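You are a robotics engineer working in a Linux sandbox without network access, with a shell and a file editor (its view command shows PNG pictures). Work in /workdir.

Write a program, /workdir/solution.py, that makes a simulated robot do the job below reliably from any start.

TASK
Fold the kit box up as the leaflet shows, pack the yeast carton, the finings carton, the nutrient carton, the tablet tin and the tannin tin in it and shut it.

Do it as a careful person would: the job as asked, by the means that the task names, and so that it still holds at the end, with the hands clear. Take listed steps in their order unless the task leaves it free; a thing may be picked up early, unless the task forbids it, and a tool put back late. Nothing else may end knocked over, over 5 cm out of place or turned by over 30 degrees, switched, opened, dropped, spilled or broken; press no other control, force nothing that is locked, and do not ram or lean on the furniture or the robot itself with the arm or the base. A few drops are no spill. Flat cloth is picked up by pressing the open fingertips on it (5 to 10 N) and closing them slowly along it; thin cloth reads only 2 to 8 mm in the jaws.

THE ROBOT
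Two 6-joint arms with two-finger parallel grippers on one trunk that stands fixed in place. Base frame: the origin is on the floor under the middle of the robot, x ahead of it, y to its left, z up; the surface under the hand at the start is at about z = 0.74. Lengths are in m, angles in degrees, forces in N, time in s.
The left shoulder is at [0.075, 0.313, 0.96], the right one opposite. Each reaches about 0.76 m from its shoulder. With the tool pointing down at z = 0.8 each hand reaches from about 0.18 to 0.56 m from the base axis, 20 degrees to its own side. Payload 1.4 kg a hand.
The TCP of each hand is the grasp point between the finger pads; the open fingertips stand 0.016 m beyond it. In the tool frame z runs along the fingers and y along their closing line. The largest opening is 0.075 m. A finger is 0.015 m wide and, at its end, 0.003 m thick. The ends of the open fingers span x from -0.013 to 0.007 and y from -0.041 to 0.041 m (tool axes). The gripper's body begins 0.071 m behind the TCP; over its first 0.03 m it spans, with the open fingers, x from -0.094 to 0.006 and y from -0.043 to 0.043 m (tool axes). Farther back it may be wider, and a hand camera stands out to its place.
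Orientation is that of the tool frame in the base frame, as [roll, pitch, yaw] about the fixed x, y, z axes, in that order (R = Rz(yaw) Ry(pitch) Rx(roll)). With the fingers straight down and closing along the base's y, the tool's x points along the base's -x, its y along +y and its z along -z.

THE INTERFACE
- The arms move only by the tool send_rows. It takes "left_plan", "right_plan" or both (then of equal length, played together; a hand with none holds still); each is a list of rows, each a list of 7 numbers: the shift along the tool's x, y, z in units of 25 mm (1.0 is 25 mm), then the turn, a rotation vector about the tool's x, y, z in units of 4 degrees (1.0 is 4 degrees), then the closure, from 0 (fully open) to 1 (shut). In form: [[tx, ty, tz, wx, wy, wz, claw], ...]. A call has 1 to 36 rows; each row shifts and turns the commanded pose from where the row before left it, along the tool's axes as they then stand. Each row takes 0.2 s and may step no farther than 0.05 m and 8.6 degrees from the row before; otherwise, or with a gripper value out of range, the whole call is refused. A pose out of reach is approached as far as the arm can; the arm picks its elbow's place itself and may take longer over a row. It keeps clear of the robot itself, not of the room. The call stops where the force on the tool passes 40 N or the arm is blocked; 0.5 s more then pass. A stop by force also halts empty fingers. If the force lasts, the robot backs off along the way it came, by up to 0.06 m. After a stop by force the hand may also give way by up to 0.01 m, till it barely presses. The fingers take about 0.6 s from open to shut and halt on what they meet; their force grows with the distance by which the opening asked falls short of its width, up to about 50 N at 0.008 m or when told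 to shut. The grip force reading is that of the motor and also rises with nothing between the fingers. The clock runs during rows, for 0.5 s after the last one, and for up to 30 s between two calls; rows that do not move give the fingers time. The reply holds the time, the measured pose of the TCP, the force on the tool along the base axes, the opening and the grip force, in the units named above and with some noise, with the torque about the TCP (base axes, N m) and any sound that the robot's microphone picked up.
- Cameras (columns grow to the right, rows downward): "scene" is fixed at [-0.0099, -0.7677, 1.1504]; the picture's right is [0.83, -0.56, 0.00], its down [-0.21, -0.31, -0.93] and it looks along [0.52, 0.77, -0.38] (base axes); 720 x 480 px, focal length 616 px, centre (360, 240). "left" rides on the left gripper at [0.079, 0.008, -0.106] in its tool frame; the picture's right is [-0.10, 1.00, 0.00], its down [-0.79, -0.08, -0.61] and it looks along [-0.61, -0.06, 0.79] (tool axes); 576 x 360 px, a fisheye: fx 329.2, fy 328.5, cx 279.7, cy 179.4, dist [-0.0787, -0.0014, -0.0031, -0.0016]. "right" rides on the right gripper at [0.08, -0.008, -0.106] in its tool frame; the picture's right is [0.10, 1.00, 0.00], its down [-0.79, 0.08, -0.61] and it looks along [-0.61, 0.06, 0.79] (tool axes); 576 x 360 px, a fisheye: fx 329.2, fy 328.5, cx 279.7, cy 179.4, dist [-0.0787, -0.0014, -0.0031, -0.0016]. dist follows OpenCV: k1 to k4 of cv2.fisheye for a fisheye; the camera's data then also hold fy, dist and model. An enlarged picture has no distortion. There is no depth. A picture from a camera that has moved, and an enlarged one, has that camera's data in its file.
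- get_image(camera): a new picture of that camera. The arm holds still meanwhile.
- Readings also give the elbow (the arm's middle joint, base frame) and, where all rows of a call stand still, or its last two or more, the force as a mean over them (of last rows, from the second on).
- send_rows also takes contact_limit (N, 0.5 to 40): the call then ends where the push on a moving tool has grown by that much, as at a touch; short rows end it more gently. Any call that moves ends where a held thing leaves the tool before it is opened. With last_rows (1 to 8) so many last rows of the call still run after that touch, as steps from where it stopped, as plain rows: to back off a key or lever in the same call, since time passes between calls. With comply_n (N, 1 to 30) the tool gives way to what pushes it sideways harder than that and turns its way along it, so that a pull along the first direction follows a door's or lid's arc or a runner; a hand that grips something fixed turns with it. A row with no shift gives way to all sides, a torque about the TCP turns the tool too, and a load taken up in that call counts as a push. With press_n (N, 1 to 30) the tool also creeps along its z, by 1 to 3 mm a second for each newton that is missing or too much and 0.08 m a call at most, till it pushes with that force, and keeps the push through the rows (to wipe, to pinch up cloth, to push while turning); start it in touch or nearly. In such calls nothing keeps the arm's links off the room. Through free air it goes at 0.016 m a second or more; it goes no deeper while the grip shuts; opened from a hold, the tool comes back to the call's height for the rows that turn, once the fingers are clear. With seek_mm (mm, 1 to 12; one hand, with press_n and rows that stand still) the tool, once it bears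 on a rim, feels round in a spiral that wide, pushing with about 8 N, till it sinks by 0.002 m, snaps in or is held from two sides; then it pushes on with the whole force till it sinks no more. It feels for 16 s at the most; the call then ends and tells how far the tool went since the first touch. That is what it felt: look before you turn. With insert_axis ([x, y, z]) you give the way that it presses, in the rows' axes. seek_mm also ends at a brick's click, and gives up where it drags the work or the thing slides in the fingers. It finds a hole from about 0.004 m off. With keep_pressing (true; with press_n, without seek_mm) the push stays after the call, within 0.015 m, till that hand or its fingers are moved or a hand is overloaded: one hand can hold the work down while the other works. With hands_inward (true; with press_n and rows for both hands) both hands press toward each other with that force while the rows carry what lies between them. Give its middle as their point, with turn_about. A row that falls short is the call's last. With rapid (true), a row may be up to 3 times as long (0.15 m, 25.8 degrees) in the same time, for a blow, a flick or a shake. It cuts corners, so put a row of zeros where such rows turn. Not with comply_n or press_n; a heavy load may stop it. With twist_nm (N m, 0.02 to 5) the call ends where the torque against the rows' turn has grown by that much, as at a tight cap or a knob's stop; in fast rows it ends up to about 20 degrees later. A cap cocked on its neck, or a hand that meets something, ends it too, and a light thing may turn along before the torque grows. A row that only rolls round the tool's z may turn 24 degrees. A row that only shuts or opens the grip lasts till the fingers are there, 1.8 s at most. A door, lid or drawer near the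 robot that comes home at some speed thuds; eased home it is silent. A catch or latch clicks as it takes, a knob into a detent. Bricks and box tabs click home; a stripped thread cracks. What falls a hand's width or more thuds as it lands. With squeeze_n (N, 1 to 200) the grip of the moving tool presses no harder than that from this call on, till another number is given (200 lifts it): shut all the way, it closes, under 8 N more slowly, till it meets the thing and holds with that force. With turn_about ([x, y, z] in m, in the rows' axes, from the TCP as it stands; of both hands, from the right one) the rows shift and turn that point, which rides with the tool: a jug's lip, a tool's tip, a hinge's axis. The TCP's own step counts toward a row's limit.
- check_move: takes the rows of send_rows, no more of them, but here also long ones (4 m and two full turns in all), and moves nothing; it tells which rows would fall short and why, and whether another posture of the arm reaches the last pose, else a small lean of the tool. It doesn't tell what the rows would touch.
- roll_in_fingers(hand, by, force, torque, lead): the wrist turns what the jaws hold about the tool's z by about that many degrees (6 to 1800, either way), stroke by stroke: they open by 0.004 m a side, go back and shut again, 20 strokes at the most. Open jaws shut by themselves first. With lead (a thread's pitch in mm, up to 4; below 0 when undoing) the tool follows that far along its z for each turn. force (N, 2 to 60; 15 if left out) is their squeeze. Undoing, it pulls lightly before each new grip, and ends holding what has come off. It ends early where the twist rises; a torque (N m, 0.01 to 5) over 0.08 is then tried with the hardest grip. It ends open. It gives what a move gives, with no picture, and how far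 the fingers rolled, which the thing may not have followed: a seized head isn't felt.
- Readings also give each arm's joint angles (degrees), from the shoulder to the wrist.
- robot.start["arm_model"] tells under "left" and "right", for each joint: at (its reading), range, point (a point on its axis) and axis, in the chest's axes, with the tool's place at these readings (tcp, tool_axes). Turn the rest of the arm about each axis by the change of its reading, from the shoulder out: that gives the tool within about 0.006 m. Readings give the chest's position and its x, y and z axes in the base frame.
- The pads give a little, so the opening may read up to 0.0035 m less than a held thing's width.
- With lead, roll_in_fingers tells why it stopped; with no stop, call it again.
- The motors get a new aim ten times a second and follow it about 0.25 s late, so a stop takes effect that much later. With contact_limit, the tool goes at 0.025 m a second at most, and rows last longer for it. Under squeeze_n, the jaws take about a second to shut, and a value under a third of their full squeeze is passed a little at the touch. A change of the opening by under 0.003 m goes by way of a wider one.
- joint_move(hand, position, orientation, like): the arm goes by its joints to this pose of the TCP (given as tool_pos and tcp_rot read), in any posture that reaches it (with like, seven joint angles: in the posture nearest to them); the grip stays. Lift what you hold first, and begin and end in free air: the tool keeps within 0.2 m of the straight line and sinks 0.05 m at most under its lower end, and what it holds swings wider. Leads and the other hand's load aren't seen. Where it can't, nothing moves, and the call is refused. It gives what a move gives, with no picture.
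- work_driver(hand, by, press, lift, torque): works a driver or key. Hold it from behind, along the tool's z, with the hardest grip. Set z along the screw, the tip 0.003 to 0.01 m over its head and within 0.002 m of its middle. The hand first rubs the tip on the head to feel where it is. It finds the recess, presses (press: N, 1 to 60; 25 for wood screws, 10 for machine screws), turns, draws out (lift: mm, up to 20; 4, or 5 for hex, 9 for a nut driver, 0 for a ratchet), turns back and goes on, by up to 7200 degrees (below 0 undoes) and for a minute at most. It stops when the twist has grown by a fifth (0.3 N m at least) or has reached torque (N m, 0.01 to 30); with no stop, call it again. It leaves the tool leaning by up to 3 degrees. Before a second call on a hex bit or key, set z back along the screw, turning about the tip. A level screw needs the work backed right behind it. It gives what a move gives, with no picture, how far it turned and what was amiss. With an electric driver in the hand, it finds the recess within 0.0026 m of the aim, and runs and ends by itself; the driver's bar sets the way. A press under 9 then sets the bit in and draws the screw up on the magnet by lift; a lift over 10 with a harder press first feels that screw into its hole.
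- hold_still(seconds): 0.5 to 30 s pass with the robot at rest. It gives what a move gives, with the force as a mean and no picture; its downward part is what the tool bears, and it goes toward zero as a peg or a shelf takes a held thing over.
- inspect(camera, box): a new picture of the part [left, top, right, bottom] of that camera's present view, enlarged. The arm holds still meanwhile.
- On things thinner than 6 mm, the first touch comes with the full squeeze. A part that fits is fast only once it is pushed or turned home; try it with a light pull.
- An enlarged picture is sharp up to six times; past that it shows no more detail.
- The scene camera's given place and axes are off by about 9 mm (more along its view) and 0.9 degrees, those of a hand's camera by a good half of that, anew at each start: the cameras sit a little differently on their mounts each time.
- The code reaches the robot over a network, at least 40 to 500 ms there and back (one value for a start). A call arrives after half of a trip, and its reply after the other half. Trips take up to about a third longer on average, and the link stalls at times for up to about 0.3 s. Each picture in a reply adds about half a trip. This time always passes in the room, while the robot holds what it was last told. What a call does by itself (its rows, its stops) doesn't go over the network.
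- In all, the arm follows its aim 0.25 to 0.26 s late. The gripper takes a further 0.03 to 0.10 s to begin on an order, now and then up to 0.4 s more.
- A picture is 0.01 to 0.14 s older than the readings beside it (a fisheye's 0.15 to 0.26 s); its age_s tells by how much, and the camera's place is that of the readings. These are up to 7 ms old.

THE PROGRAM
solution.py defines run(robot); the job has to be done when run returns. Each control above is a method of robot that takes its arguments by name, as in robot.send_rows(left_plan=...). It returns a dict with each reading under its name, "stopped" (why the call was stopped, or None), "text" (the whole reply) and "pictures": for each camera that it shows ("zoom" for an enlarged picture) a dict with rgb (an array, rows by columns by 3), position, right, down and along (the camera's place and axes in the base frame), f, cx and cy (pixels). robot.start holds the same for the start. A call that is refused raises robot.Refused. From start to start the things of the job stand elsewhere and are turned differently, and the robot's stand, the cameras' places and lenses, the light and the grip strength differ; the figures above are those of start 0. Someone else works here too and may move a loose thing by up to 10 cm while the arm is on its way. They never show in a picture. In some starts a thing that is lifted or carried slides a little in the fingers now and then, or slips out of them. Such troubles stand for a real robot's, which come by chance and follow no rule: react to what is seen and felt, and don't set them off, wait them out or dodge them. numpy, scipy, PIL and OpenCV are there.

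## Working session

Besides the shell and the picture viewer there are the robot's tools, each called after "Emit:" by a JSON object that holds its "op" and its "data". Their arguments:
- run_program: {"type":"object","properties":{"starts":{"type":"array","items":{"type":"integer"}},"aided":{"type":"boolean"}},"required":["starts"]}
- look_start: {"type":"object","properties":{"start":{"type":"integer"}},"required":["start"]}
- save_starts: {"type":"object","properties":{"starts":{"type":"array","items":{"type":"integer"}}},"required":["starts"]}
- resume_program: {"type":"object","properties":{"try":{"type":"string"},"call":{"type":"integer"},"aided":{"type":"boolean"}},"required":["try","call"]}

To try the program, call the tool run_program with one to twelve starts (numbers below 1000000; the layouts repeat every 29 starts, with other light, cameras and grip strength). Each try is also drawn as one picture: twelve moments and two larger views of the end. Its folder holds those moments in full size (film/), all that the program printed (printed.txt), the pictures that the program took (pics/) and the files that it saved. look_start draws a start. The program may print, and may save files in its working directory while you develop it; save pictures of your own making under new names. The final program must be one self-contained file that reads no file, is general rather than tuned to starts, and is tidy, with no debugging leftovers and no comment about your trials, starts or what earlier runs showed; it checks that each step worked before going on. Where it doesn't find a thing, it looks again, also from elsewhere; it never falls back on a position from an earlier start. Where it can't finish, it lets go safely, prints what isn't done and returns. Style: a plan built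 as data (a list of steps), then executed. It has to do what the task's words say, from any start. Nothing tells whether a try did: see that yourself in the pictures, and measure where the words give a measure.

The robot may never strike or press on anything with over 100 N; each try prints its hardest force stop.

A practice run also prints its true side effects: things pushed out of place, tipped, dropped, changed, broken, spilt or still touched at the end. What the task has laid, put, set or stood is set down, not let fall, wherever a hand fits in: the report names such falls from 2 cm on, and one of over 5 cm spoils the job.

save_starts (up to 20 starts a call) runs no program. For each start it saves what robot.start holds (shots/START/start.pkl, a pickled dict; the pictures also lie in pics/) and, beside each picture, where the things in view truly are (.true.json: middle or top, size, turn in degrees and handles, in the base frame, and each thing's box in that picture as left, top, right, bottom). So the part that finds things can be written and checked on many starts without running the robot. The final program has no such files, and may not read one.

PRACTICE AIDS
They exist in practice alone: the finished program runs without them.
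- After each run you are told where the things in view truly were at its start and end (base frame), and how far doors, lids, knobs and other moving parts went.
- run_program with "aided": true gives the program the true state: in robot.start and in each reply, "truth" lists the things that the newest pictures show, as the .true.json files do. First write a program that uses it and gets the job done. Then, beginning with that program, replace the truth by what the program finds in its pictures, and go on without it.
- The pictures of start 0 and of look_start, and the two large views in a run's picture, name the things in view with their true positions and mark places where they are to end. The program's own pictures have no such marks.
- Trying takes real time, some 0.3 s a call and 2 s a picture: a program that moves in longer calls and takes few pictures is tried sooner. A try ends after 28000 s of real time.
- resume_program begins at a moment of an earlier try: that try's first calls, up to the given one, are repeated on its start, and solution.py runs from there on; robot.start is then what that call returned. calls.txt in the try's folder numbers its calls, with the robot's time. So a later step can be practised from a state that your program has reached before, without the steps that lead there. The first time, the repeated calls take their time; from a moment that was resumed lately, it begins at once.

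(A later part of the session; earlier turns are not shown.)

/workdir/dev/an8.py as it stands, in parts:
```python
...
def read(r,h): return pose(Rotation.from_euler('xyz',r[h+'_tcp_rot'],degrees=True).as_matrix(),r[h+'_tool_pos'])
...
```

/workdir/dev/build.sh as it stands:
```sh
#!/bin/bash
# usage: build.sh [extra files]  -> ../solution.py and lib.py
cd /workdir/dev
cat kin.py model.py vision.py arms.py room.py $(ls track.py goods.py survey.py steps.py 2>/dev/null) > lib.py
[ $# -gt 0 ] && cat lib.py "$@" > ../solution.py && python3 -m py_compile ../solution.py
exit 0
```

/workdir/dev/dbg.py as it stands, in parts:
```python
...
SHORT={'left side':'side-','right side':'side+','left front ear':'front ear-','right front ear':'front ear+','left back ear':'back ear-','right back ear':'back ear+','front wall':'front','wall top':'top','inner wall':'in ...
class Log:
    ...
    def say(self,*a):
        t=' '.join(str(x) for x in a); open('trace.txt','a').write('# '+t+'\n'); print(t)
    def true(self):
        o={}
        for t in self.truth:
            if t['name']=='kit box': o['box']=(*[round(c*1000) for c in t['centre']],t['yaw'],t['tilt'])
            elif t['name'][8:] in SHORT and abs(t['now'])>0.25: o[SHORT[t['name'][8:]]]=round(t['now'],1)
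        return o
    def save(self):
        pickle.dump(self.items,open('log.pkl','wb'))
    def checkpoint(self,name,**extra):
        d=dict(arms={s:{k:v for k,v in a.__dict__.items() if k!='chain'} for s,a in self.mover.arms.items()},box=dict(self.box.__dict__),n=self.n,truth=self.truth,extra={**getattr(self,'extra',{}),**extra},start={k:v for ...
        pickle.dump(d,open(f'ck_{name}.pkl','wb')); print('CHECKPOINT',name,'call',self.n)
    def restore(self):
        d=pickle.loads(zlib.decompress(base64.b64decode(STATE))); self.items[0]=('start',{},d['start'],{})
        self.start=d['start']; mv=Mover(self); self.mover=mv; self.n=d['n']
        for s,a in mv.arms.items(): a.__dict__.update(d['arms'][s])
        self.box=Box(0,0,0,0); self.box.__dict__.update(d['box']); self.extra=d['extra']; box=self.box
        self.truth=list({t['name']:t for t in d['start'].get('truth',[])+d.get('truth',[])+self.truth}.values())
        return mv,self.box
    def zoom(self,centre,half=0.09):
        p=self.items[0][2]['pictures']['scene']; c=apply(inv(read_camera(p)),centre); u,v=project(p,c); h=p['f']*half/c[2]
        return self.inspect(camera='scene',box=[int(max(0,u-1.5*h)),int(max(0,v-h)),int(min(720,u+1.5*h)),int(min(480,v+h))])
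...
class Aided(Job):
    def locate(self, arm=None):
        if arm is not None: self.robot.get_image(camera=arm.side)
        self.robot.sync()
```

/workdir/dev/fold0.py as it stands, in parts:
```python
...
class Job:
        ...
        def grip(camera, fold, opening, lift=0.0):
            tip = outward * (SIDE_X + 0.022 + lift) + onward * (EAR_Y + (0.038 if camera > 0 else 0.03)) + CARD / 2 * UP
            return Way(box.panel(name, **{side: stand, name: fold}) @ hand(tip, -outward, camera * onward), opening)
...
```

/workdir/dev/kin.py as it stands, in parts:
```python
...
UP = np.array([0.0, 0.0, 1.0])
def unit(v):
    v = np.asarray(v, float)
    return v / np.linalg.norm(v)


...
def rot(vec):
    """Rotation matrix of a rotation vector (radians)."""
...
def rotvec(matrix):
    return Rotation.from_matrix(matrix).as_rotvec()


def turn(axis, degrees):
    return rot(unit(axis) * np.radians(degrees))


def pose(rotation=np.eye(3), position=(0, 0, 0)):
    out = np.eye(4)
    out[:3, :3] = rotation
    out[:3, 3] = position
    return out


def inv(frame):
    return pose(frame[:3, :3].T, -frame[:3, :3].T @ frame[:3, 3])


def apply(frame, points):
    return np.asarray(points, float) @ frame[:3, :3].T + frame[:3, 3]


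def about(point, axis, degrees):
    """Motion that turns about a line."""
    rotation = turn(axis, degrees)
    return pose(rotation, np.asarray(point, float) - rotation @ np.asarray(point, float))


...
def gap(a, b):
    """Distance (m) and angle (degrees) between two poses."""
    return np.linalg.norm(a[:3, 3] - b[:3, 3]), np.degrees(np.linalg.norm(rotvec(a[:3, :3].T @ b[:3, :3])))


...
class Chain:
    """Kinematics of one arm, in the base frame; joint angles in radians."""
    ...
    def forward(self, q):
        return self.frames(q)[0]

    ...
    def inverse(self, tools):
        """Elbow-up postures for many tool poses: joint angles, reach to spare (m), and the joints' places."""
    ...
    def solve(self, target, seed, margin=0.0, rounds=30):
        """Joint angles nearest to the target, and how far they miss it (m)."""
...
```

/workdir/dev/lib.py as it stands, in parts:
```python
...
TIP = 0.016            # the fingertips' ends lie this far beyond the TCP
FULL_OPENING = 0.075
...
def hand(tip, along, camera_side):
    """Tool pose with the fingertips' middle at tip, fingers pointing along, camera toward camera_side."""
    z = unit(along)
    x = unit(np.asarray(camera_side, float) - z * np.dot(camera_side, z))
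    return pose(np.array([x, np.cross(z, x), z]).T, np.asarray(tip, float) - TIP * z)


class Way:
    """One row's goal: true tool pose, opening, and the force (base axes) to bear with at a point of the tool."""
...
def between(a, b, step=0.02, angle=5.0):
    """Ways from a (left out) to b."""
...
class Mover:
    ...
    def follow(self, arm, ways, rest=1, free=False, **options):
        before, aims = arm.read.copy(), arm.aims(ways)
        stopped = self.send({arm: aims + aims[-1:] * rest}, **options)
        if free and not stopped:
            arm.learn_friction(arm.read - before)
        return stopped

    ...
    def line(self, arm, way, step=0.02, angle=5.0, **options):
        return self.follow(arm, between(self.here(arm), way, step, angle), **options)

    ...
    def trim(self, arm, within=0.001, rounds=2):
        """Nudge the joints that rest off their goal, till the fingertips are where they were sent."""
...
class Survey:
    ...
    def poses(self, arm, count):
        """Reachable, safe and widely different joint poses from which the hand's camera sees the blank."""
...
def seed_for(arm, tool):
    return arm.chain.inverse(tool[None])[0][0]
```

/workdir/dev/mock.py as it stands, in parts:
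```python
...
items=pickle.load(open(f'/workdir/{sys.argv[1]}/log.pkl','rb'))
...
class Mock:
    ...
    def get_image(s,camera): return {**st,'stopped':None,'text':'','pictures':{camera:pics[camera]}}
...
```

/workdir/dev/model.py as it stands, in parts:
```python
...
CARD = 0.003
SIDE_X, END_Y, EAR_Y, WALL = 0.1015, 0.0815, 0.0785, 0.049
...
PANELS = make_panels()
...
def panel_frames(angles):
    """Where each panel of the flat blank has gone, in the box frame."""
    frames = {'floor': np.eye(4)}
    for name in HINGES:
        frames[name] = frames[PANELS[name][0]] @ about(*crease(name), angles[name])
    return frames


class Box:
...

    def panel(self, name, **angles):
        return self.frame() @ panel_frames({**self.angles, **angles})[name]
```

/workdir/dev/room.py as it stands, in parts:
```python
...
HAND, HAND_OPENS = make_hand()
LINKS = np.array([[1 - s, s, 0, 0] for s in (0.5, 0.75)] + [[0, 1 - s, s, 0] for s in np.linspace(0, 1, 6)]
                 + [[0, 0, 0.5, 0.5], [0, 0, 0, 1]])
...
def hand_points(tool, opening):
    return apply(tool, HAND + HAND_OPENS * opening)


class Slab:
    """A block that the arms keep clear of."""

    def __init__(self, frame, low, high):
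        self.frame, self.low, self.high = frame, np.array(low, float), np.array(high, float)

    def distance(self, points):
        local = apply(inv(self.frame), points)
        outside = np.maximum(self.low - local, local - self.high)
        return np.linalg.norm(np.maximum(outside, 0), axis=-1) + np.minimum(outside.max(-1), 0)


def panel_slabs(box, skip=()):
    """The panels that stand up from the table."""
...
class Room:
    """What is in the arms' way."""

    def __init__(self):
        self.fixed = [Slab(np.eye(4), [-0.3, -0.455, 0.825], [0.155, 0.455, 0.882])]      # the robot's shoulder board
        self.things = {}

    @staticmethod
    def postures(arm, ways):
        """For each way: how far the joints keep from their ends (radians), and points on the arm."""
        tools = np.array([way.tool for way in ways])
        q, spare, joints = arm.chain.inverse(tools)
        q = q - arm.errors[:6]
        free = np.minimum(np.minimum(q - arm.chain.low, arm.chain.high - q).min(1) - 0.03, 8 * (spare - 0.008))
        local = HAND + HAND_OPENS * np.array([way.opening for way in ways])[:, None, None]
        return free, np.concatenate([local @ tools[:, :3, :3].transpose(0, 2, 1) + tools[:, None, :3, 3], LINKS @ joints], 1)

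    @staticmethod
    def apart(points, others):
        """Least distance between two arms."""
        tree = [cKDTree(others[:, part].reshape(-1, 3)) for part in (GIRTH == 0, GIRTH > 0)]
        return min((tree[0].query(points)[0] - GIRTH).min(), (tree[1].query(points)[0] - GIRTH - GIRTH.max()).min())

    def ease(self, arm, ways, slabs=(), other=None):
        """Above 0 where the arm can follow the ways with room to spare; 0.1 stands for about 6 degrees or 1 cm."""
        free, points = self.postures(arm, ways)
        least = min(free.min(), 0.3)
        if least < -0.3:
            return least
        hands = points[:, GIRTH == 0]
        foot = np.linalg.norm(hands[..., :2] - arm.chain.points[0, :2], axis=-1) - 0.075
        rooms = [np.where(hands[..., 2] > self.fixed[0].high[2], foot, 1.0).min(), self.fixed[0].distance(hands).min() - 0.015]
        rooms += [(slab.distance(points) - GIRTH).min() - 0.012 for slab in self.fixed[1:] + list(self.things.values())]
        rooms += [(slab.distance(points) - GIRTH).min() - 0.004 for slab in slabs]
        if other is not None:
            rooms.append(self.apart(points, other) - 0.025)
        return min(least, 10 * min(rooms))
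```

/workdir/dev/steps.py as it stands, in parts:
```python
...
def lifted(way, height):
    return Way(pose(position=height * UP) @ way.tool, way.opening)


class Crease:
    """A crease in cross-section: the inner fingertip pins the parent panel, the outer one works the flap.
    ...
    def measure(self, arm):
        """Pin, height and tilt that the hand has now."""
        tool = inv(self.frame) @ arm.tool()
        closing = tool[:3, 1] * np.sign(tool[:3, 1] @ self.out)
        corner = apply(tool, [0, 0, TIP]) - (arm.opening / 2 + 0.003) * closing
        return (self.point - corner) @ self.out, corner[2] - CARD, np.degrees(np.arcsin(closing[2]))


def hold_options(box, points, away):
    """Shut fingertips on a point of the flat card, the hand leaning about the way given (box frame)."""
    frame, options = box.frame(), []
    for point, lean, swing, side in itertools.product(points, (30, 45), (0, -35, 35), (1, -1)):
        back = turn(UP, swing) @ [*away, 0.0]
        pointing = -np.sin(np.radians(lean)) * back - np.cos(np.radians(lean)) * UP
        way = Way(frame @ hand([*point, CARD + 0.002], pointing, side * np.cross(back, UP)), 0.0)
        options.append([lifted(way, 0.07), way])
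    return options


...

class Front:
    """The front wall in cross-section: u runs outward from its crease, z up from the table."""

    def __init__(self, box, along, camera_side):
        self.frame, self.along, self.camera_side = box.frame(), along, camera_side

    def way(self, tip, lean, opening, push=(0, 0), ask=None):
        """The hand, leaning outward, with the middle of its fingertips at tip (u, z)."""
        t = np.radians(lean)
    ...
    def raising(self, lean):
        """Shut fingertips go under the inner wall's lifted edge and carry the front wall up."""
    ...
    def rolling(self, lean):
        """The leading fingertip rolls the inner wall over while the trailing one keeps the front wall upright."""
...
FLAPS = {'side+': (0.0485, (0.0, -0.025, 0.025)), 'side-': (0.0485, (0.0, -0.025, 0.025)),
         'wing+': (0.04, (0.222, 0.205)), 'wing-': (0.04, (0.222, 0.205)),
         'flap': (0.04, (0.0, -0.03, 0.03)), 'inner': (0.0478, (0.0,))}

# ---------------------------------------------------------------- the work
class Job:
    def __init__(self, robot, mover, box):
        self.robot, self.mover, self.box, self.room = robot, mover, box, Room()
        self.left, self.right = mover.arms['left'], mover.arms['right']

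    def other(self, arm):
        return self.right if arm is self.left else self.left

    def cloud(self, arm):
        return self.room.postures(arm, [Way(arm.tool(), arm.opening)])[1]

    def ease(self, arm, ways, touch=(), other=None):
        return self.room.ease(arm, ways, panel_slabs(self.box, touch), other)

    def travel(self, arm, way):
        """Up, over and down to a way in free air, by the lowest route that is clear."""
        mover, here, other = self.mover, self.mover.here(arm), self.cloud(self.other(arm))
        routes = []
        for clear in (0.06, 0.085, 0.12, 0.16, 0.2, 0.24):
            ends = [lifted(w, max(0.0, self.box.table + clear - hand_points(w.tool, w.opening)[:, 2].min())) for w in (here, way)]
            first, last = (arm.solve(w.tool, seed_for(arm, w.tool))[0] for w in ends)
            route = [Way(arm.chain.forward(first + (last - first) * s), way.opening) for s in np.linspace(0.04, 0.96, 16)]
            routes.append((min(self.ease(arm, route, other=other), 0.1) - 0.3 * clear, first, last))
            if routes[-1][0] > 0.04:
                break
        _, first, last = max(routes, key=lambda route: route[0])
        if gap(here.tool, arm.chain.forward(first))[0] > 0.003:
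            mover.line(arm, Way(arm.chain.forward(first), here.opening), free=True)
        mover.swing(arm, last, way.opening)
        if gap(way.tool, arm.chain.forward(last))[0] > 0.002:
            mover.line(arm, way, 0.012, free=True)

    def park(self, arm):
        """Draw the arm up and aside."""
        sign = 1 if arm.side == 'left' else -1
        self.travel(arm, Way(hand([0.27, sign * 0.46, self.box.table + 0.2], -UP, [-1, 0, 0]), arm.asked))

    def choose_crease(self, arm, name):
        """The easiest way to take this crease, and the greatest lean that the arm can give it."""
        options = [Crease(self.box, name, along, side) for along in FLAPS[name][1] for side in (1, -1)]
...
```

View /workdir/runs/033_start12/film.png

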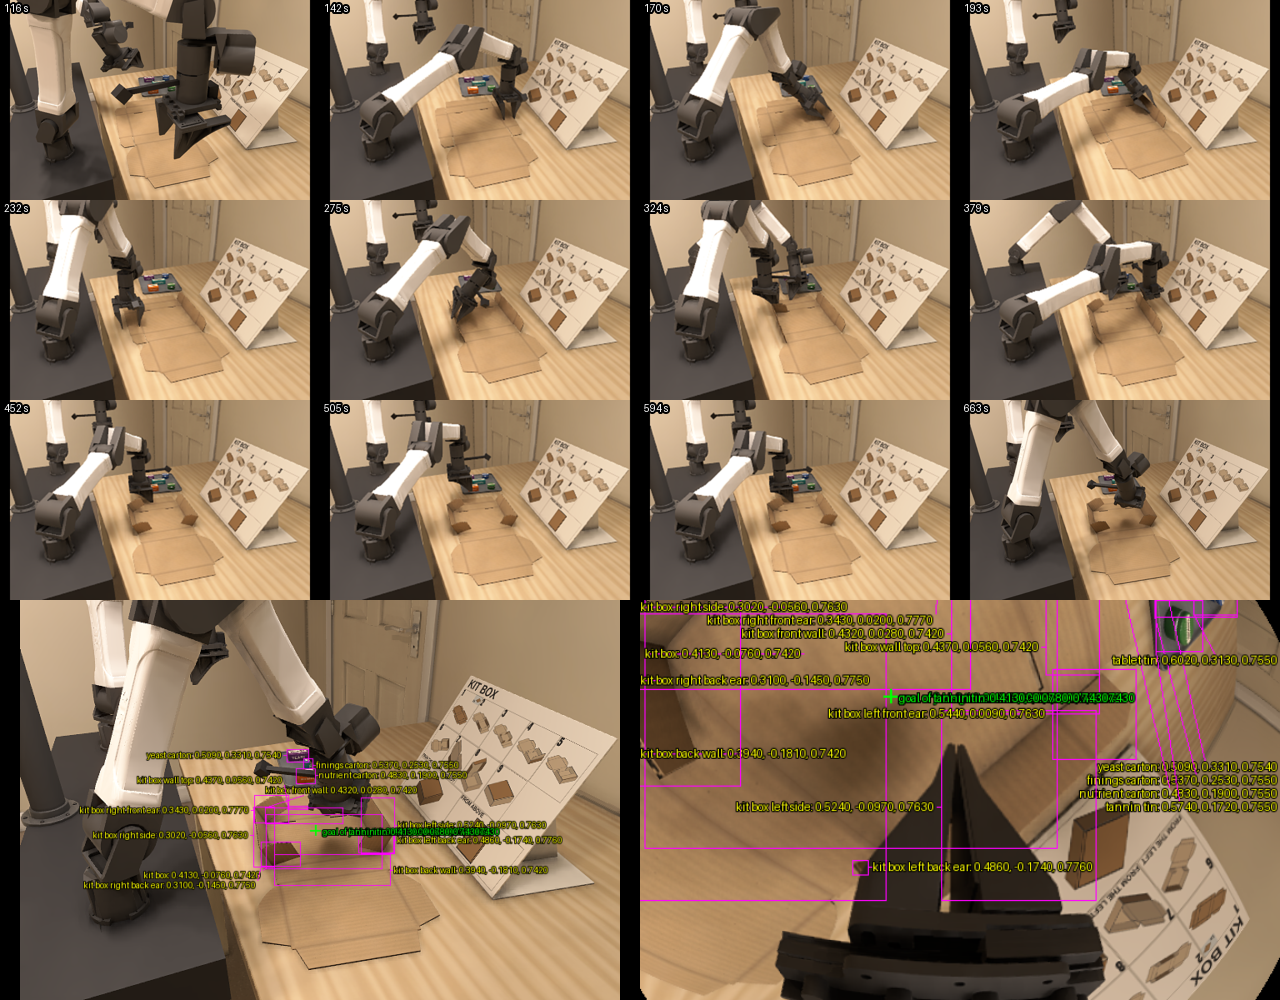

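```bash
cd /workdir/dev
python3 - <<'E'
s=open('room.py').read()
a=s.index("    @staticmethod\n    def postures")
s=s[:a]+'''    @staticmethod
    def postures(arm, ways, motions=np.eye(4)[None]):
        """For each motion of each way: how far the joints keep from their ends (radians), and points on the arm."""
        tools = (motions[:, None] @ np.array([way.tool for way in ways])).reshape(-1, 4, 4)
        q, spare, joints = arm.chain.inverse(tools)
        q = q - arm.errors[:6]
        free = np.minimum(np.minimum(q - arm.chain.low, arm.chain.high - q).min(1) - 0.03, 8 * (spare - 0.008))
        local = np.tile(HAND + HAND_OPENS * np.array([way.opening for way in ways])[:, None, None], (len(motions), 1, 1))
        return free, np.concatenate([local @ tools[:, :3, :3].transpose(0, 2, 1) + tools[:, None, :3, 3], LINKS @ joints], 1)

    @staticmethod
    def apart(points, others):
        """Ease of two arms beside each other."""
        tree = [cKDTree(others[:, part].reshape(-1, 3)) for part in (GIRTH == 0, GIRTH > 0)]
        least = min((tree[0].query(points)[0] - GIRTH).min(), (tree[1].query(points)[0] - GIRTH - GIRTH.max()).min())
        return 10 * (least - 0.025)

    def ease(self, arm, ways, motions=np.eye(4)[None]):
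        """Above 0 where the arm can follow the ways, so moved, with room to spare; 0.1 is about 6 degrees or 1 cm."""
        free, points = self.postures(arm, ways, motions)
        points = points[free > -0.3]
        hands = points[:, GIRTH == 0]
        foot = np.linalg.norm(hands[..., :2] - arm.chain.points[0, :2], axis=-1) - 0.075
        rooms = [np.where(hands[..., 2] > self.board.high[2], foot, 1.0), self.board.distance(hands) - 0.012]
        rooms += [slab.distance(points) - GIRTH - 0.012 for slab in self.things.values()]
        free[free > -0.3] = np.minimum(free[free > -0.3], 10 * np.hstack(rooms).min(1))
        return free.reshape(len(motions), -1).min(1)
'''
s=s.replace("self.fixed = [Slab(np.eye(4), [-0.3, -0.455, 0.825], [0.155, 0.455, 0.882])]      # the robot's shoulder board","self.board = Slab(np.eye(4), [-0.3, -0.455, 0.825], [0.155, 0.455, 0.882])      # the robot's shoulder board")
s=s.replace('''        self.things = {}
''','''        self.things = {}
        self.free = np.zeros(GRID.shape[:2])      # distance from each point of the table to the nearest thing or edge

    def margin(self, points):
        cells = np.round((points[..., :2] - GRID[0, 0]) / CELL).astype(int)
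        return self.free[np.clip(cells[..., 0], 0, len(GRID) - 1), np.clip(cells[..., 1], 0, GRID.shape[1] - 1)]
''')
s=s.replace('''class Slab:''','''def footprint(box):
    """Points round the parts of the box that lie low, in the base frame."""
    points = []
    for name, frame in panel_frames(box.angles).items():
        outline = np.c_[PANELS[name][3], np.zeros(len(PANELS[name][3]))]
        for a, b in zip(outline, np.roll(outline, 1, 0)):
            points += list(apply(frame, np.linspace(a, b, 1 + int(np.linalg.norm(b - a) / 0.03), endpoint=False)))
    return apply(box.frame(), [point for point in points if point[2] < 0.06])


class Slab:''')
s=s.replace('''GIRTH = ''','''CELL = 0.005
GRID = np.stack(np.meshgrid(np.arange(0.0, 0.9, CELL), np.arange(-0.8, 0.7, CELL), indexing='ij'), -1)
GIRTH = ''')
open('room.py','w').write(s)

s=open('steps.py').read()
a=s.index("def hold_options"); b=s.index("class Front:")
s=s[:a]+'''def hold_ways(box, point, away, lean, camera_side):
    """Shut fingertips on a point of the flat card, the hand leaning the way given (box frame)."""
    pointing = -np.sin(np.radians(lean)) * away - np.cos(np.radians(lean)) * UP
    way = Way(box.frame() @ hand([*point, CARD + 0.002], pointing, camera_side * np.cross(away, UP)), 0.0)
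    return [lifted(way, 0.05), way]


def ear_ways(box, name, tool, brief=False):
    """Shut fingertips, turned as tool (box frame), that come down outside a standing ear and sweep it in."""
    side = PANELS[name][0]
    outward, onward = np.array([*PANELS[side][2], 0.0]), np.array([*PANELS[name][2], 0.0])
    fingers = hand_points(tool, 0.0)
    fingers = fingers[fingers[:, 2] < 0.034]
    wall = about(*crease(side), min(box.angles[side] + 3, 85))

    def way(fold, off=0.0, push=0.0, lift=0.0):
        frame = wall @ about(*crease(name), fold)
        middle = apply(frame, outward * 0.13 + onward * (EAR_Y + 0.036))
        normal = unit(frame[:3, 2] * [1, 1, 0])
        tip = middle - normal * ((fingers @ normal).max() + off) + (lift - 0.017) * UP
        return Way(box.frame() @ pose(position=tip) @ tool, 0.0, box.frame()[:3, :3] @ normal * push)
    start = box.angles[name]
    if brief:
        return [way(start, 0.014, lift=0.06), way(start, 0.014), way(70), way(140), way(80, lift=0.06)]
    return ([way(start, 0.014, lift=0.06), way(start, 0.014)]
            + [way(fold, 0.0, 2) for fold in np.linspace(start + 5, 138, 14)] + [way(138, 0.0, 2)] * 2
            + [way(fold, lift=lift) for fold, lift in ((126, 0.0), (112, 0.003), (96, 0.012), (82, 0.03), (75, 0.06))])


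def wall_grip(box, name, along, camera_side, lean):
    """The way to hold a standing side wall from above."""
    outward = np.array([*PANELS[name][2], 0.0])
    tool = hand(outward * 0.124 + [0, along, CARD / 2], turn(UP, lean) @ -outward, [0, camera_side, 0])
    return Way(box.panel(name) @ tool, 0.03)


'''+s[b:]
a=s.index("# ---------------------------------------------------------------- the work")
s=s[:a]+'''# ---------------------------------------------------------------- the work
GOOD = 0.15      # ease beyond this is of no use


class Option:
    """One way for an arm to do a piece of work, as a few of its poses."""

    def __init__(self, arm, ways, box, touch=(), cost=0.0, **how):
        self.arm, self.ways, self.cost, self.how = arm, ways, cost, how
        points = np.array([hand_points(way.tool, way.opening) for way in ways])
        self.cap = min([GOOD] + [10 * slab.distance(points).min() + 0.02 for slab in panel_slabs(box, touch)])

    def rate(self, room, motions=np.eye(4)[None]):
        return np.minimum(room.ease(self.arm, self.ways, motions), self.cap) - self.cost


class Job:
    def __init__(self, robot, mover, box):
        self.robot, self.mover, self.box, self.room = robot, mover, box, Room()
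        self.left, self.right = mover.arms['left'], mover.arms['right']
        self.arms = (self.right, self.left)

    # ---- getting about
    def other(self, arm):
        return self.right if arm is self.left else self.left

    def cloud(self, arm):
        return self.room.postures(arm, [Way(arm.tool(), arm.opening)])[1]

    def travel(self, arm, way):
        """Up, over and down to a way in free air, by the lowest route that is clear."""
        mover, here, other = self.mover, self.mover.here(arm), self.cloud(self.other(arm))
        slabs, routes = panel_slabs(self.box), []
        for clear in (0.05, 0.085, 0.12, 0.16, 0.2, 0.24):
            ends = [lifted(w, max(0.0, self.box.table + clear - hand_points(w.tool, w.opening)[:, 2].min())) for w in (here, way)]
            first, last = (arm.solve(w.tool, seed_for(arm, w.tool))[0] for w in ends)
            route = [Way(arm.chain.forward(first + (last - first) * s), way.opening) for s in np.linspace(0.04, 0.96, 16)]
            points = self.room.postures(arm, route)[1]
            ease = min([0.1, self.room.ease(arm, route)[0] + 0.03, self.room.apart(points, other),
                        10 * (points[..., 2].min() - self.box.table - 0.02)]
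                       + [10 * (slab.distance(points) - GIRTH).min() - 0.08 for slab in slabs])
            routes.append((ease - 0.3 * clear, first, last))
            if ease > 0.06:
                break
        _, first, last = max(routes, key=lambda route: route[0])
        if gap(here.tool, arm.chain.forward(first))[0] > 0.003:
            mover.line(arm, Way(arm.chain.forward(first), here.opening), free=True)
        mover.swing(arm, last, way.opening)
        if gap(way.tool, arm.chain.forward(last))[0] > 0.002:
            mover.line(arm, way, 0.012, free=True)

    def park(self, arm):
        """Draw the arm up and aside."""
        way = Way(hand([0.29, 0.5 if arm is self.left else -0.52, self.box.table + 0.18], -UP, [-1, 0, 0]), arm.asked)
        if gap(way.tool, arm.tool())[0] > 0.03:
            self.travel(arm, way)

    def make_way(self, option):
        """Park the other arm if it is in this option's way."""
        other = self.other(option.arm)
        if self.room.apart(self.room.postures(option.arm, option.ways)[1], self.cloud(other)) < 0.7:
            self.park(other)

    def best(self, options):
        return max(options, key=lambda option: option.rate(self.room)[0])

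    def best_pair(self, holds, works):
        """The hold and the work, for one arm each, that go best together."""
        pairs = []
        for arm in self.arms:
            tops = [sorted(((o.rate(self.room)[0], k, o) for k, o in enumerate(options) if o.arm is owner), reverse=True)[:6]
                    for options, owner in ((holds, self.other(arm)), (works, arm))]
            for (held, _, hold), (worked, _, work) in itertools.product(*tops):
                apart = self.room.apart(self.room.postures(hold.arm, hold.ways[-1:])[1], self.room.postures(arm, work.ways)[1])
                pairs.append((min(held, worked, apart - hold.cost) + 0.05 * (held + worked), hold, work))
        return max(pairs, key=lambda pair: pair[0])

    # ---- moving the box to where the arms work well
    def motions(self):
        """Shifts and turns of the box that keep it on the free table, and what each costs."""
        centre, points = self.box.frame()[:3, 3], footprint(self.box)
        steps = np.array(list(itertools.product(np.arange(-0.14, 0.15, 0.02), np.arange(-0.12, 0.25, 0.03), range(-40, 41, 10))))
        turns = Rotation.from_euler('z', steps[:, 2:], degrees=True).as_matrix()
        motions = np.tile(np.eye(4), (len(steps), 1, 1))
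        motions[:, :3, :3], motions[:, :3, 3] = turns, centre + steps * [1, 1, 0] - turns @ centre
        moved = points @ turns.transpose(0, 2, 1) + motions[:, None, :3, 3]
        now, end = self.room.margin(points).min(), self.room.margin(moved).min(1)
        fits = (end >= min(now, 0.015)) & (self.room.margin((moved + points) / 2).min(1) >= min(now, 0.01) - 0.005)
        length = np.linalg.norm(steps * [1, 1, 0.002], axis=1)
        cost = np.where(length > 1e-6, 0.03 + 0.2 * length, 0.0) + 2 * np.maximum(0, 0.035 - end)
        return motions[fits], cost[fits]

    def arrange(self, *choices):
        """Slide the box to where one of the choices goes best; each is a list of needs, each need a list of options."""
        def rate(motions):
            return np.max([np.min([np.max([option.rate(self.room, motions) for option in need], 0) for need in needs], 0)
                           for needs in choices], 0)
        grips = [Option(arm, [lifted(way, 0.04), way], self.box, (name,), abs(lean) / 1000)
                 for name in ('side+', 'side-') if self.box.angles[name] > 50 for arm in self.arms
                 for way, lean in [(wall_grip(self.box, name, 0.0, side, lean), lean) for side in (1, -1) for lean in (0, -30, 30)]]
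        if not grips or rate(np.eye(4)[None])[0] > 0.09 and self.room.margin(footprint(self.box)).min() > 0.015:
            return False
        motions, cost = self.motions()
        grips = [grip for grip in grips if grip.rate(self.room)[0] > -0.05]
        if not grips:
            return False
        holds = np.array([np.minimum(grip.rate(self.room, motions), grip.rate(self.room)) for grip in grips])
        chosen = np.argmax(np.minimum(rate(motions), holds.max(0) + 0.12) - cost)
        self.robot.say('arrange', rate(np.eye(4)[None]), rate(motions[[chosen]]), (apply(motions[chosen], self.box.frame()[:3, 3]) - self.box.frame()[:3, 3]) * 1000, np.degrees(rotvec(motions[chosen][:3, :3])[2]))
        if np.allclose(motions[chosen], np.eye(4)):
            return False
        self.slide(grips[np.argmax(holds[:, chosen])], motions[chosen])
        return True

    def slide(self, grip, motion):
        arm, mover, (above, way) = grip.arm, self.mover, grip.ways
        self.make_way(Option(arm, [way, Way(motion @ way.tool, 0.03)], self.box))
        self.travel(arm, above)
        mover.line(arm, way, 0.012, free=True)
        mover.trim(arm, 0.002)
        self.squeeze(arm, Way(way.tool, 0.0), 20)
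        start, end = Way(lifted(way, 0.003).tool, 0.0), Way(motion @ lifted(way, 0.003).tool, 0.0)
        mover.follow(arm, [start] + between(start, end, 0.01, 3), rest=2)
        mover.trim(arm, 0.003, 1)
        before = self.box.frame()
        mover.follow(arm, [Way(motion @ way.tool, 0.03)], rest=4)
        mover.line(arm, lifted(Way(motion @ way.tool, 0.03), 0.05), free=True)
        self.box.set_frame(motion @ before)
        self.locate(arm)

    # ---- folding a flap with one hand
    def flap_options(self, name):
        options = []
        for arm, along, side, lean in itertools.product(self.arms, FLAPS[name][1], (1, -1), (49, 42, 35)):
            c = Crease(self.box, name, along, side)
            ways = [c.way(0, 0.06, lift=0.045), c.way(-6, 0.06), c.way(lean + 2, 0.045), c.way(lean, 0.003)]
            options.append(Option(arm, ways, self.box, (name,), (49 - lean) / 140 + abs(along - FLAPS[name][1][0]) / 3, crease=c, lean=lean))
        return options

    def squeeze(self, arm, way, force):
        """Close the jaws; card that yields ends the call early, so go on till they rest."""
        for _ in range(3):
            if not self.mover.follow(arm, [way], rest=6, squeeze_n=force):
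                return

    def stroke(self, arm, name, crease, lean, attempt):
        """Grip a flap between its edge and its crease, and lean the hand toward the parent panel."""
        mover, length, rest = self.mover, FLAPS[name][0], self.box.angles[name]
        flat, reach = rest < 8, length * np.cos(np.radians(rest))
        crease.frame, crease.level, crease.pin = self.box.frame(), 0.0, 0.009
        wide = reach + crease.pin + 0.008 + min(rest, 30) / 10000
        mover.line(arm, crease.way(-2.8, wide, lift=0.007), 0.006, free=True)
        mover.trim(arm)
        mover.follow(arm, [crease.way(-2.8, wide, lift=0.003), crease.way(-2.8, wide, lift=0.001)]
                     + [crease.way(-2.8, wide, force, 0.4) for force in (3, 3, 6, 12)])
        press, share = (21, 0.45) if flat else (14, 0.7)
        crease.pin, crease.level, tilt = crease.measure(arm)
        crease.level += arm.force[2] / 1700
        mover.follow(arm, [crease.way(tilt, wide, press, share)])
        crease.level += np.clip(arm.force[2] - press, -7, 7) / 2000
        crease.pin, ask = 0.003, reach - 0.007 if rest < 25 else reach - 0.01
        self.squeeze(arm, crease.way(tilt, reach - 0.002, press, share, pull=2 * flat, ask=ask), 20)
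        while flat and arm.opening > length - 0.001 and share > 0.0:
            share -= 0.16
            mover.follow(arm, [crease.way(tilt, reach - 0.002, press, share, ask=ask)], rest=3)
        crease.pin, span = crease.measure(arm)[0], arm.opening
        leaned = 0
        if not flat or span > length - 0.0055:
            mover.follow(arm, [crease.way(tilt, span, press, 0.8, pull=2 * flat, ask=ask)]
                         + [crease.way(tilt + t, span, press - t * (press - 10) / 50, 1, pull=2 * flat, ask=ask)
                            for t in np.linspace(2, lean + 3, 10)])
            leaned = lean
        crease.pin = crease.measure(arm)[0]
        while rest > 17 and arm.opening > 0.005:
            span, ask = arm.opening, max(0.0, min(ask - 0.004, arm.opening - 0.012))
            crease.pin += 0.001
            self.squeeze(arm, crease.way(lean + 1, max(0.003, ask + 0.003), 9, ask=ask), 30)
            if arm.opening > span - 0.004:
                break
        shut = arm.opening < 0.006
        crease.pin, span = crease.measure(arm)[0], arm.opening
        back = -6 if shut else max(0.0, leaned - 22 - rest / 3)
        mover.follow(arm, [crease.way(t, span, 6, ask=ask) for t in np.linspace(leaned, back, 7)])
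        crease.pin, wide = crease.measure(arm)[0], span + 0.024
        crease.pin += 0.008
        mover.follow(arm, [crease.way(back, span + (wide - span) * s, lift=lift, ask=min(wide, FULL_OPENING))
                           for s, lift in ((0.4, 0.002), (1, 0.006), (1, 0.012))]
                     + [crease.way(back * (1 - s), wide, lift=0.012 + 0.036 * s, ask=min(wide, FULL_OPENING)) for s in (0.25, 0.5, 0.75, 1)])

    def fold_flap(self, name, least=66):
        crease = None
        for attempt in range(14):
            if self.box.angles[name] > least:
                return True
            if self.arrange([self.flap_options(name)]) or crease is None or attempt % 3 == 0:
                option = self.best(self.flap_options(name))
                arm, crease = option.arm, option.how['crease']
                self.robot.say(name, arm.side, option.how['lean'], option.rate(self.room), crease.point * 1000, crease.camera_side)
                self.make_way(option)
                self.travel(arm, option.ways[0])
                self.locate(arm)
            self.stroke(arm, name, crease, option.how['lean'], attempt)
            self.locate(arm)
        return False

    # ---- work for two hands
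    def hold_options(self, points):
        options = []
        for arm, point, lean, swing, side in itertools.product(self.arms, points, (30, 45), (0, 35, -20), (1, -1)):
            sign = 1 if arm is self.left else -1
            away = np.array([0, sign * np.sign(np.cos(self.box.place[2])), 0])
            options.append(Option(arm, hold_ways(self.box, point, turn(UP, sign * swing) @ away, lean, side), self.box, cost=lean / 5000))
        return options

    def hold_down(self, hold, force):
        """Press the shut fingertips on the flat card."""
        def at(lift, press=0.0):
            return Way(lifted(hold.ways[-1], lift).tool, 0.0, [0, 0, -press])
        arm = hold.arm
        self.make_way(hold)
        self.travel(arm, at(0.012))
        self.mover.follow(arm, [at(0.006), at(0.002), at(0, 3), at(0, 3), at(0, force / 2), at(0, force)], rest=2)
        if abs(arm.force[2] - force) > 3:
            self.mover.follow(arm, [at(0, 2 * force - arm.force[2])], rest=2)

    def let_up(self, arm):
        here = Way(arm.tool(), arm.asked)
        self.mover.follow(arm, [lifted(here, lift) for lift in (0.004, 0.012, 0.03, 0.05, 0.07)])

    def ear_options(self, name):
        final = unit([PANELS[PANELS[name][0]][2][0], -PANELS[name][2][1], 0])
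        options = []
        for arm, swing, lean in itertools.product(self.arms, range(-90, 91, 30), (0, 25)):
            away = unit((arm.chain.points[0] - self.box.frame()[:3, 3]) * [1, 1, 0]) @ self.box.frame()[:3, :3]
            tool = hand(np.zeros(3), -UP - np.tan(np.radians(lean)) * away, turn(UP, swing) @ final)
            options.append(Option(arm, ear_ways(self.box, name, tool, True), self.box, (name, PANELS[name][0]),
                                  abs(swing) / 2000 + lean / 800, tool=tool))
        return options

    def turn_ear(self, name):
        """One hand holds the blank down, the other sweeps the ear in."""
        points = [(0, y) for y in (-0.165, -0.06, 0.06, 0.2)]
        for _ in range(3):
            if self.box.angles[name] > 68:
                return True
            self.arrange([self.ear_options(name)])
            score, hold, work = self.best_pair(self.hold_options(points), self.ear_options(name))
            arm = work.arm
            self.robot.say(name, arm.side, score, work.cost, apply(inv(self.box.frame()) @ hold.ways[-1].tool, [0, 0, TIP]) * 1000)
            self.hold_down(hold, 14)
            self.travel(arm, work.ways[0])
            self.locate(arm)
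            ways = ear_ways(self.box, name, work.how['tool'])
            self.mover.line(arm, ways[1], 0.012, free=True)
            self.mover.follow(arm, ways[2:-5])
            self.mover.follow(arm, ways[-5:])
            self.let_up(hold.arm)
            self.locate(arm)
        return self.box.angles[name] > 60

    def front_options(self):
        worker = self.left if np.cos(self.box.place[2]) < 0 else self.right
        holds = [hold for hold in self.hold_options([(0, 0.0), (0, 0.015)]) if hold.arm is not worker]
        works = []
        for side, lean, along in itertools.product((1, -1), (45, 37), (0.0, -0.03, 0.03)):
            front = Front(self.box, along, side)
            works.append(Option(worker, front.raising(lean)[::4] + front.rolling(lean)[1::4], self.box,
                                ('inner', 'front ear+', 'front ear-'), (45 - lean) / 200 + abs(along), front=front, lean=lean))
        return holds, works

    def roll_front(self):
        mover = self.mover
        self.arrange(self.front_options())
        score, hold, work = self.best_pair(*self.front_options())
        worker, front, lean = work.arm, work.how['front'], work.how['lean']
        self.robot.say('front', score, lean, front.along, front.camera_side)
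        self.hold_down(hold, 20)
        self.travel(worker, work.ways[0])
        self.locate(worker)
        front.frame = self.box.frame()
        ways = front.raising(lean)
        mover.line(worker, ways[1], 0.012, free=True)
        mover.trim(worker)
        for part in (ways[2:5], ways[5:8], ways[8:12], ways[12:15], ways[15:]):
            mover.follow(worker, part)
        self.robot.zoom(apply(self.box.frame(), [0, -0.08, 0.04]), 0.1)
        ways = front.rolling(lean)
        for k in range(0, len(ways), 2):
            mover.follow(worker, ways[k:k + 2], squeeze_n=30)
            if k in (2, 6, 12): self.robot.get_image(camera=worker.side); self.robot.get_image(camera=hold.arm.side)
        self.squeeze(worker, front.way((-0.003, 0.022), 0, 0.009, (-7, -3), ask=0.0), 30)
        self.robot.get_image(camera=worker.side); self.robot.get_image(camera=hold.arm.side)
        mover.follow(worker, [front.way((-0.003, 0.022), 0, 0.03)], rest=4)
        mover.line(worker, front.way((-0.003, 0.09), 0, 0.03), free=True)
        self.let_up(hold.arm)
'''
open('steps.py','w').write(s)
s=open('model.py').read()
s=s.replace("    def panel(self","""    def set_frame(self, frame):
        self.place = np.array([frame[0, 3], frame[1, 3], np.arctan2(frame[1, 0], frame[0, 0])])

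    def panel(self""")
open('model.py','w').write(s)
s=open('dbg.py').read()
s=s.replace("t=' '.join(str(x) for x in a);","t=' '.join(f'{x:.2f}' if isinstance(x,float) else np.array2string(x,precision=2) if isinstance(x,np.ndarray) else str(x) for x in a).replace(\"'\",'');").replace("+t+'\\n'); print(t)","+t+'\\n')")
s+='''    def true_room(self, edge=None):
        from scipy.ndimage import distance_transform_edt
        T={t['name']:t for t in self.robot.truth}; G=self.robot.extra['gauge']; P=np.dstack([GRID,np.full(GRID.shape[:2],.74)])
        free=GRID[...,0]>edge
        goods=[t for n,t in T.items() if 'carton' in n or ' tin' in n]; yaw=np.radians(goods[0]['yaw']); R=rot([0,0,yaw]); C=np.array([t['centre'] for t in goods])@R; c=(C.min(0)+C.max(0))/2@R.T
        self.room.things['tray']=Slab(G@pose(R,[c[0],c[1],.74]),[-.1,-.115,0],[.1,.115,.028])
        if 'kit box leaflet' in T:
            l=T['kit box leaflet']; F=G@pose(rot([0,0,np.radians(l['yaw']+90)]),[*l['centre'][:2],.74])
            self.room.things['foot']=Slab(F,[-.1,-.23,0],[.1,.23,.01]); self.room.things['leaflet']=Slab(F@pose(turn([0,1,0],35),[-.095,0,0]),[0,-.23,0],[.01,.23,.32])
        for s in self.room.things.values(): free&=s.distance(P)>0.001
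        self.room.free=distance_transform_edt(free)*CELL
'''
open('dbg.py','w').write(s)
E
cat > exp22.py <<'E'
def run(robot):
    robot=Log(robot); mv,box=robot.restore(); job=Aided(robot,mv,box); job.true_room(.19); mock=robot.r.__class__.__name__=='Mock'
    def do(f,*a):
        ok=f(*a); print(f.__name__,a,ok,robot.n); robot.say(robot.true())
        if mock and a: 
            for t in robot.truth:
                if SHORT.get(t['name'][8:])==a[0]: t['now']=25 if a[0]=='inner' else 75; box.angles[a[0]]=t['now']
        return ok or mock
    if all(do(job.fold_flap,name) for name in ('side+','side-')):
        robot.checkpoint('sides')
        if all(do(job.turn_ear,name) for name in ('front ear+','front ear-','back ear-','back ear+')):
            robot.checkpoint('ears')
            if do(job.fold_flap,'inner',18):
                robot.checkpoint('inner')
                do(job.roll_front)
                robot.checkpoint('front')
    robot.save()
E
./build.sh dbg.py state.py exp22.py; time python3 mock.py runs/027_start12 60 | tail -22|cut -c1-100; grep '^#' /tmp/mock/trace.txt | uniq | cut -c1-100 | head -30
```

```text
fold_flap ('side+',) False 192
fold_flap ('side-',) False 513
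CHECKPOINT sides call 513
turn_ear ('front ear+',) False 549
turn_ear ('front ear-',) False 588
turn_ear ('back ear-',) False 627
turn_ear ('back ear+',) False 664
CHECKPOINT ears call 664
fold_flap ('inner', 18) False 1015
CHECKPOINT inner call 1015
roll_front () None 1062
CHECKPOINT front call 1062
mock calls 864
# side+ right 42 [0.09] [101.5  25.    0. ] [0. 1. 0.]
# {box: (392, -80, 741, 173.0, 0)}
# arrange [0.03] [0.15] [  0. -30.   0.] 10.00
# side- right 49 [0.03] [-101.5   25.     0. ] [0. 1. 0.]
# arrange [0.03] [0.15] [  0. -30.   0.] 10.00
# side- right 49 [0.03] [-101.5   25.     0. ] [0. 1. 0.]
# arrange [0.03] [0.15] [  0. -30.   0.] 10.00
# side- right 49 [0.03] [-101.5   25.     0. ] [0. 1. 0.]
# arrange [0.03] [0.15] [  0. -30.   0.] 10.00
# side- right 49 [0.03] [-101.5   25.     0. ] [0. 1. 0.]
# arrange [0.03] [0.15] [  0. -30.   0.] 10.00
# side- right 49 [0.03] [-101.5   25.     0. ] [0. 1. 0.]
# arrange [0.03] [0.15] [  0. -30.   0.] 10.00
# side- right 49 [0.03] [-101.5   25.     0. ] [0. 1. 0.]
# arrange [0.03] [0.15] [  0. -30.   0.] 10.00
# side- right 49 [0.03] [-101.5   25.     0. ] [0. 1. 0.]
# arrange [0.03] [0.15] [  0. -30.   0.] 10.00
# side- right 49 [0.03] [-101.5   25.     0. ] [0. 1. 0.]
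# arrange [0.03] [0.15] [  0. -30.   0.] 10.00
# side- right 49 [0.03] [-101.5   25.     0. ] [0. 1. 0.]
# arrange [0.03] [0.15] [  0. -30.   0.] 10.00
# side- right 49 [0.03] [-101.5   25.     0. ] [0. 1. 0.]
# arrange [0.03] [0.15] [  0. -30.   0.] 10.00
# side- right 49 [0.03] [-101.5   25.     0. ] [0. 1. 0.]
# arrange [0.03] [0.15] [  0. -30.   0.] 10.00
# side- right 49 [0.03] [-101.5   25.     0. ] [0. 1. 0.]
# arrange [0.03] [0.15] [  0. -30.   0.] 10.00
# side- right 49 [0.03] [-101.5   25.     0. ] [0. 1. 0.]
# arrange [0.03] [0.15] [  0. -30.   0.] 10.00
# side- right 49 [0.03] [-101.5   25.     0. ] [0. 1. 0.]
real	0m34.757s
user	0m33.602s
sys	0m1.232s
```

Emit:
{"op": "resume_program", "data": {"try": "027_start12", "call": 60, "aided": true}}

```text
start 12: the program ran to its end; ended at 610 s after 244 calls; force stops 0; side effects: none; picture: runs/034_start12/film.png
truly, at the start (base frame, m): kit box middle [0.392, -0.08, 0.741], turned 173.0 degrees; yeast carton middle [0.502, 0.306, 0.754], turned -12.0 degrees; kit box inside top [0.392, -0.082, 0.743], turned 173.0 degrees; finings carton middle [0.528, 0.227, 0.755], turned -12.0 degrees; nutrient carton middle [0.472, 0.165, 0.755], turned -12.0 degrees; tablet tin middle [0.594, 0.287, 0.755], turned -12.0 degrees; tannin tin middle [0.564, 0.146, 0.755], turned -12.0 degrees; kit box right side middle [0.267, -0.064, 0.741], turned to 0.0 degrees (shut 90.0, open 0.0); kit box right front ear middle [0.281, 0.042, 0.741], turned to -0.0 degrees (shut 90.0, open 0.0); kit box right back ear middle [0.254, -0.169, 0.741], turned to 0.0 degrees (shut 90.0, open 0.0); kit box front wall middle [0.406, 0.025, 0.741], turned to -0.0 degrees (shut 90.0, open 0.0); kit box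 wall top middle [0.409, 0.053, 0.741], turned to -0.0 degrees (shut 90.0, open 0.0); kit box inner wall middle [0.413, 0.08, 0.741], turned to -0.0 degrees (shut 90.0, open 0.0); kit box back wall middle [0.379, -0.186, 0.741], turned to -0.0 degrees (shut 90.0, open 0.0); kit box right lid wing middle [0.251, -0.274, 0.741], turned to 0.0 degrees (shut 90.0, open 0.0); kit box left side middle [0.518, -0.096, 0.741], turned to 0.0 degrees (shut 90.0, open 0.0)
truly, at the end (base frame, m): kit box middle [0.309, -0.132, 0.741], turned -174.0 degrees; yeast carton middle [0.502, 0.306, 0.754], turned -12.0 degrees; kit box inside top [0.309, -0.133, 0.743], turned -174.0 degrees; finings carton middle [0.528, 0.227, 0.755], turned -12.0 degrees; nutrient carton middle [0.472, 0.165, 0.755], turned -12.0 degrees; tablet tin middle [0.594, 0.287, 0.755], turned -12.0 degrees; tannin tin middle [0.564, 0.146, 0.755], turned -12.0 degrees; kit box left side middle [0.432, -0.118, 0.752], turned to 25.5 degrees (shut 90.0, open 0.0); kit box left back ear middle [0.444, -0.223, 0.752], turned to 0.3 degrees (shut 90.0, open 0.0); kit box left front ear middle [0.42, -0.011, 0.752], turned to 0.2 degrees (shut 90.0, open 0.0); kit box back wall middle [0.321, -0.237, 0.742], turned to 0.0 degrees (shut 90.0, open 0.0); kit box front wall middle [0.298, -0.026, 0.742], turned to 0.2 degrees (shut 90.0, open 0.0); kit box wall top middle [0.295, 0.002, 0.742], turned to 0.0 degrees (shut 90.0, open 0.0); kit box left lid wing middle [0.447, -0.328, 0.742], turned to 0.1 degrees (shut 90.0, open 0.0); kit box inner wall middle [0.292, 0.029, 0.742], turned to 0.0 degrees (shut 90.0, open 0.0); kit box right side middle [0.201, -0.144, 0.765], turned to 71.5 degrees (shut 90.0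, open 0.0)
truly, parts that move: kit box right side turns from 90 (shut) to 0 (open) degrees: 0 at the start, 0 to 131.1 on the way, 71.5 at the end; kit box right front ear turns from 90 (shut) to 0 (open) degrees: -0 at the start, -0 to -0 on the way, -0 at the end; kit box right back ear turns from 90 (shut) to 0 (open) degrees: 0 at the start, -0.3 to 0.1 on the way, -0.3 at the end; kit box front wall turns from 90 (shut) to 0 (open) degrees: -0 at the start, -0 to 0.3 on the way, 0.2 at the end; kit box wall top turns from 90 (shut) to 0 (open) degrees: -0 at the start, -0 to -0 on the way, 0 at the end; kit box inner wall turns from 90 (shut) to 0 (open) degrees: -0 at the start, -0 to -0 on the way, 0 at the end; kit box back wall turns from 90 (shut) to 0 (open) degrees: -0 at the start, -0.5 to 0.2 on the way, 0 at the end; kit box right lid wing turns from 90 (shut) to 0 (open) degrees: 0 at the start, 0 to 0.1 on the way, 0.1 at the end
fold_flap ('side+',) True 100
fold_flap ('side-',) False 304
```

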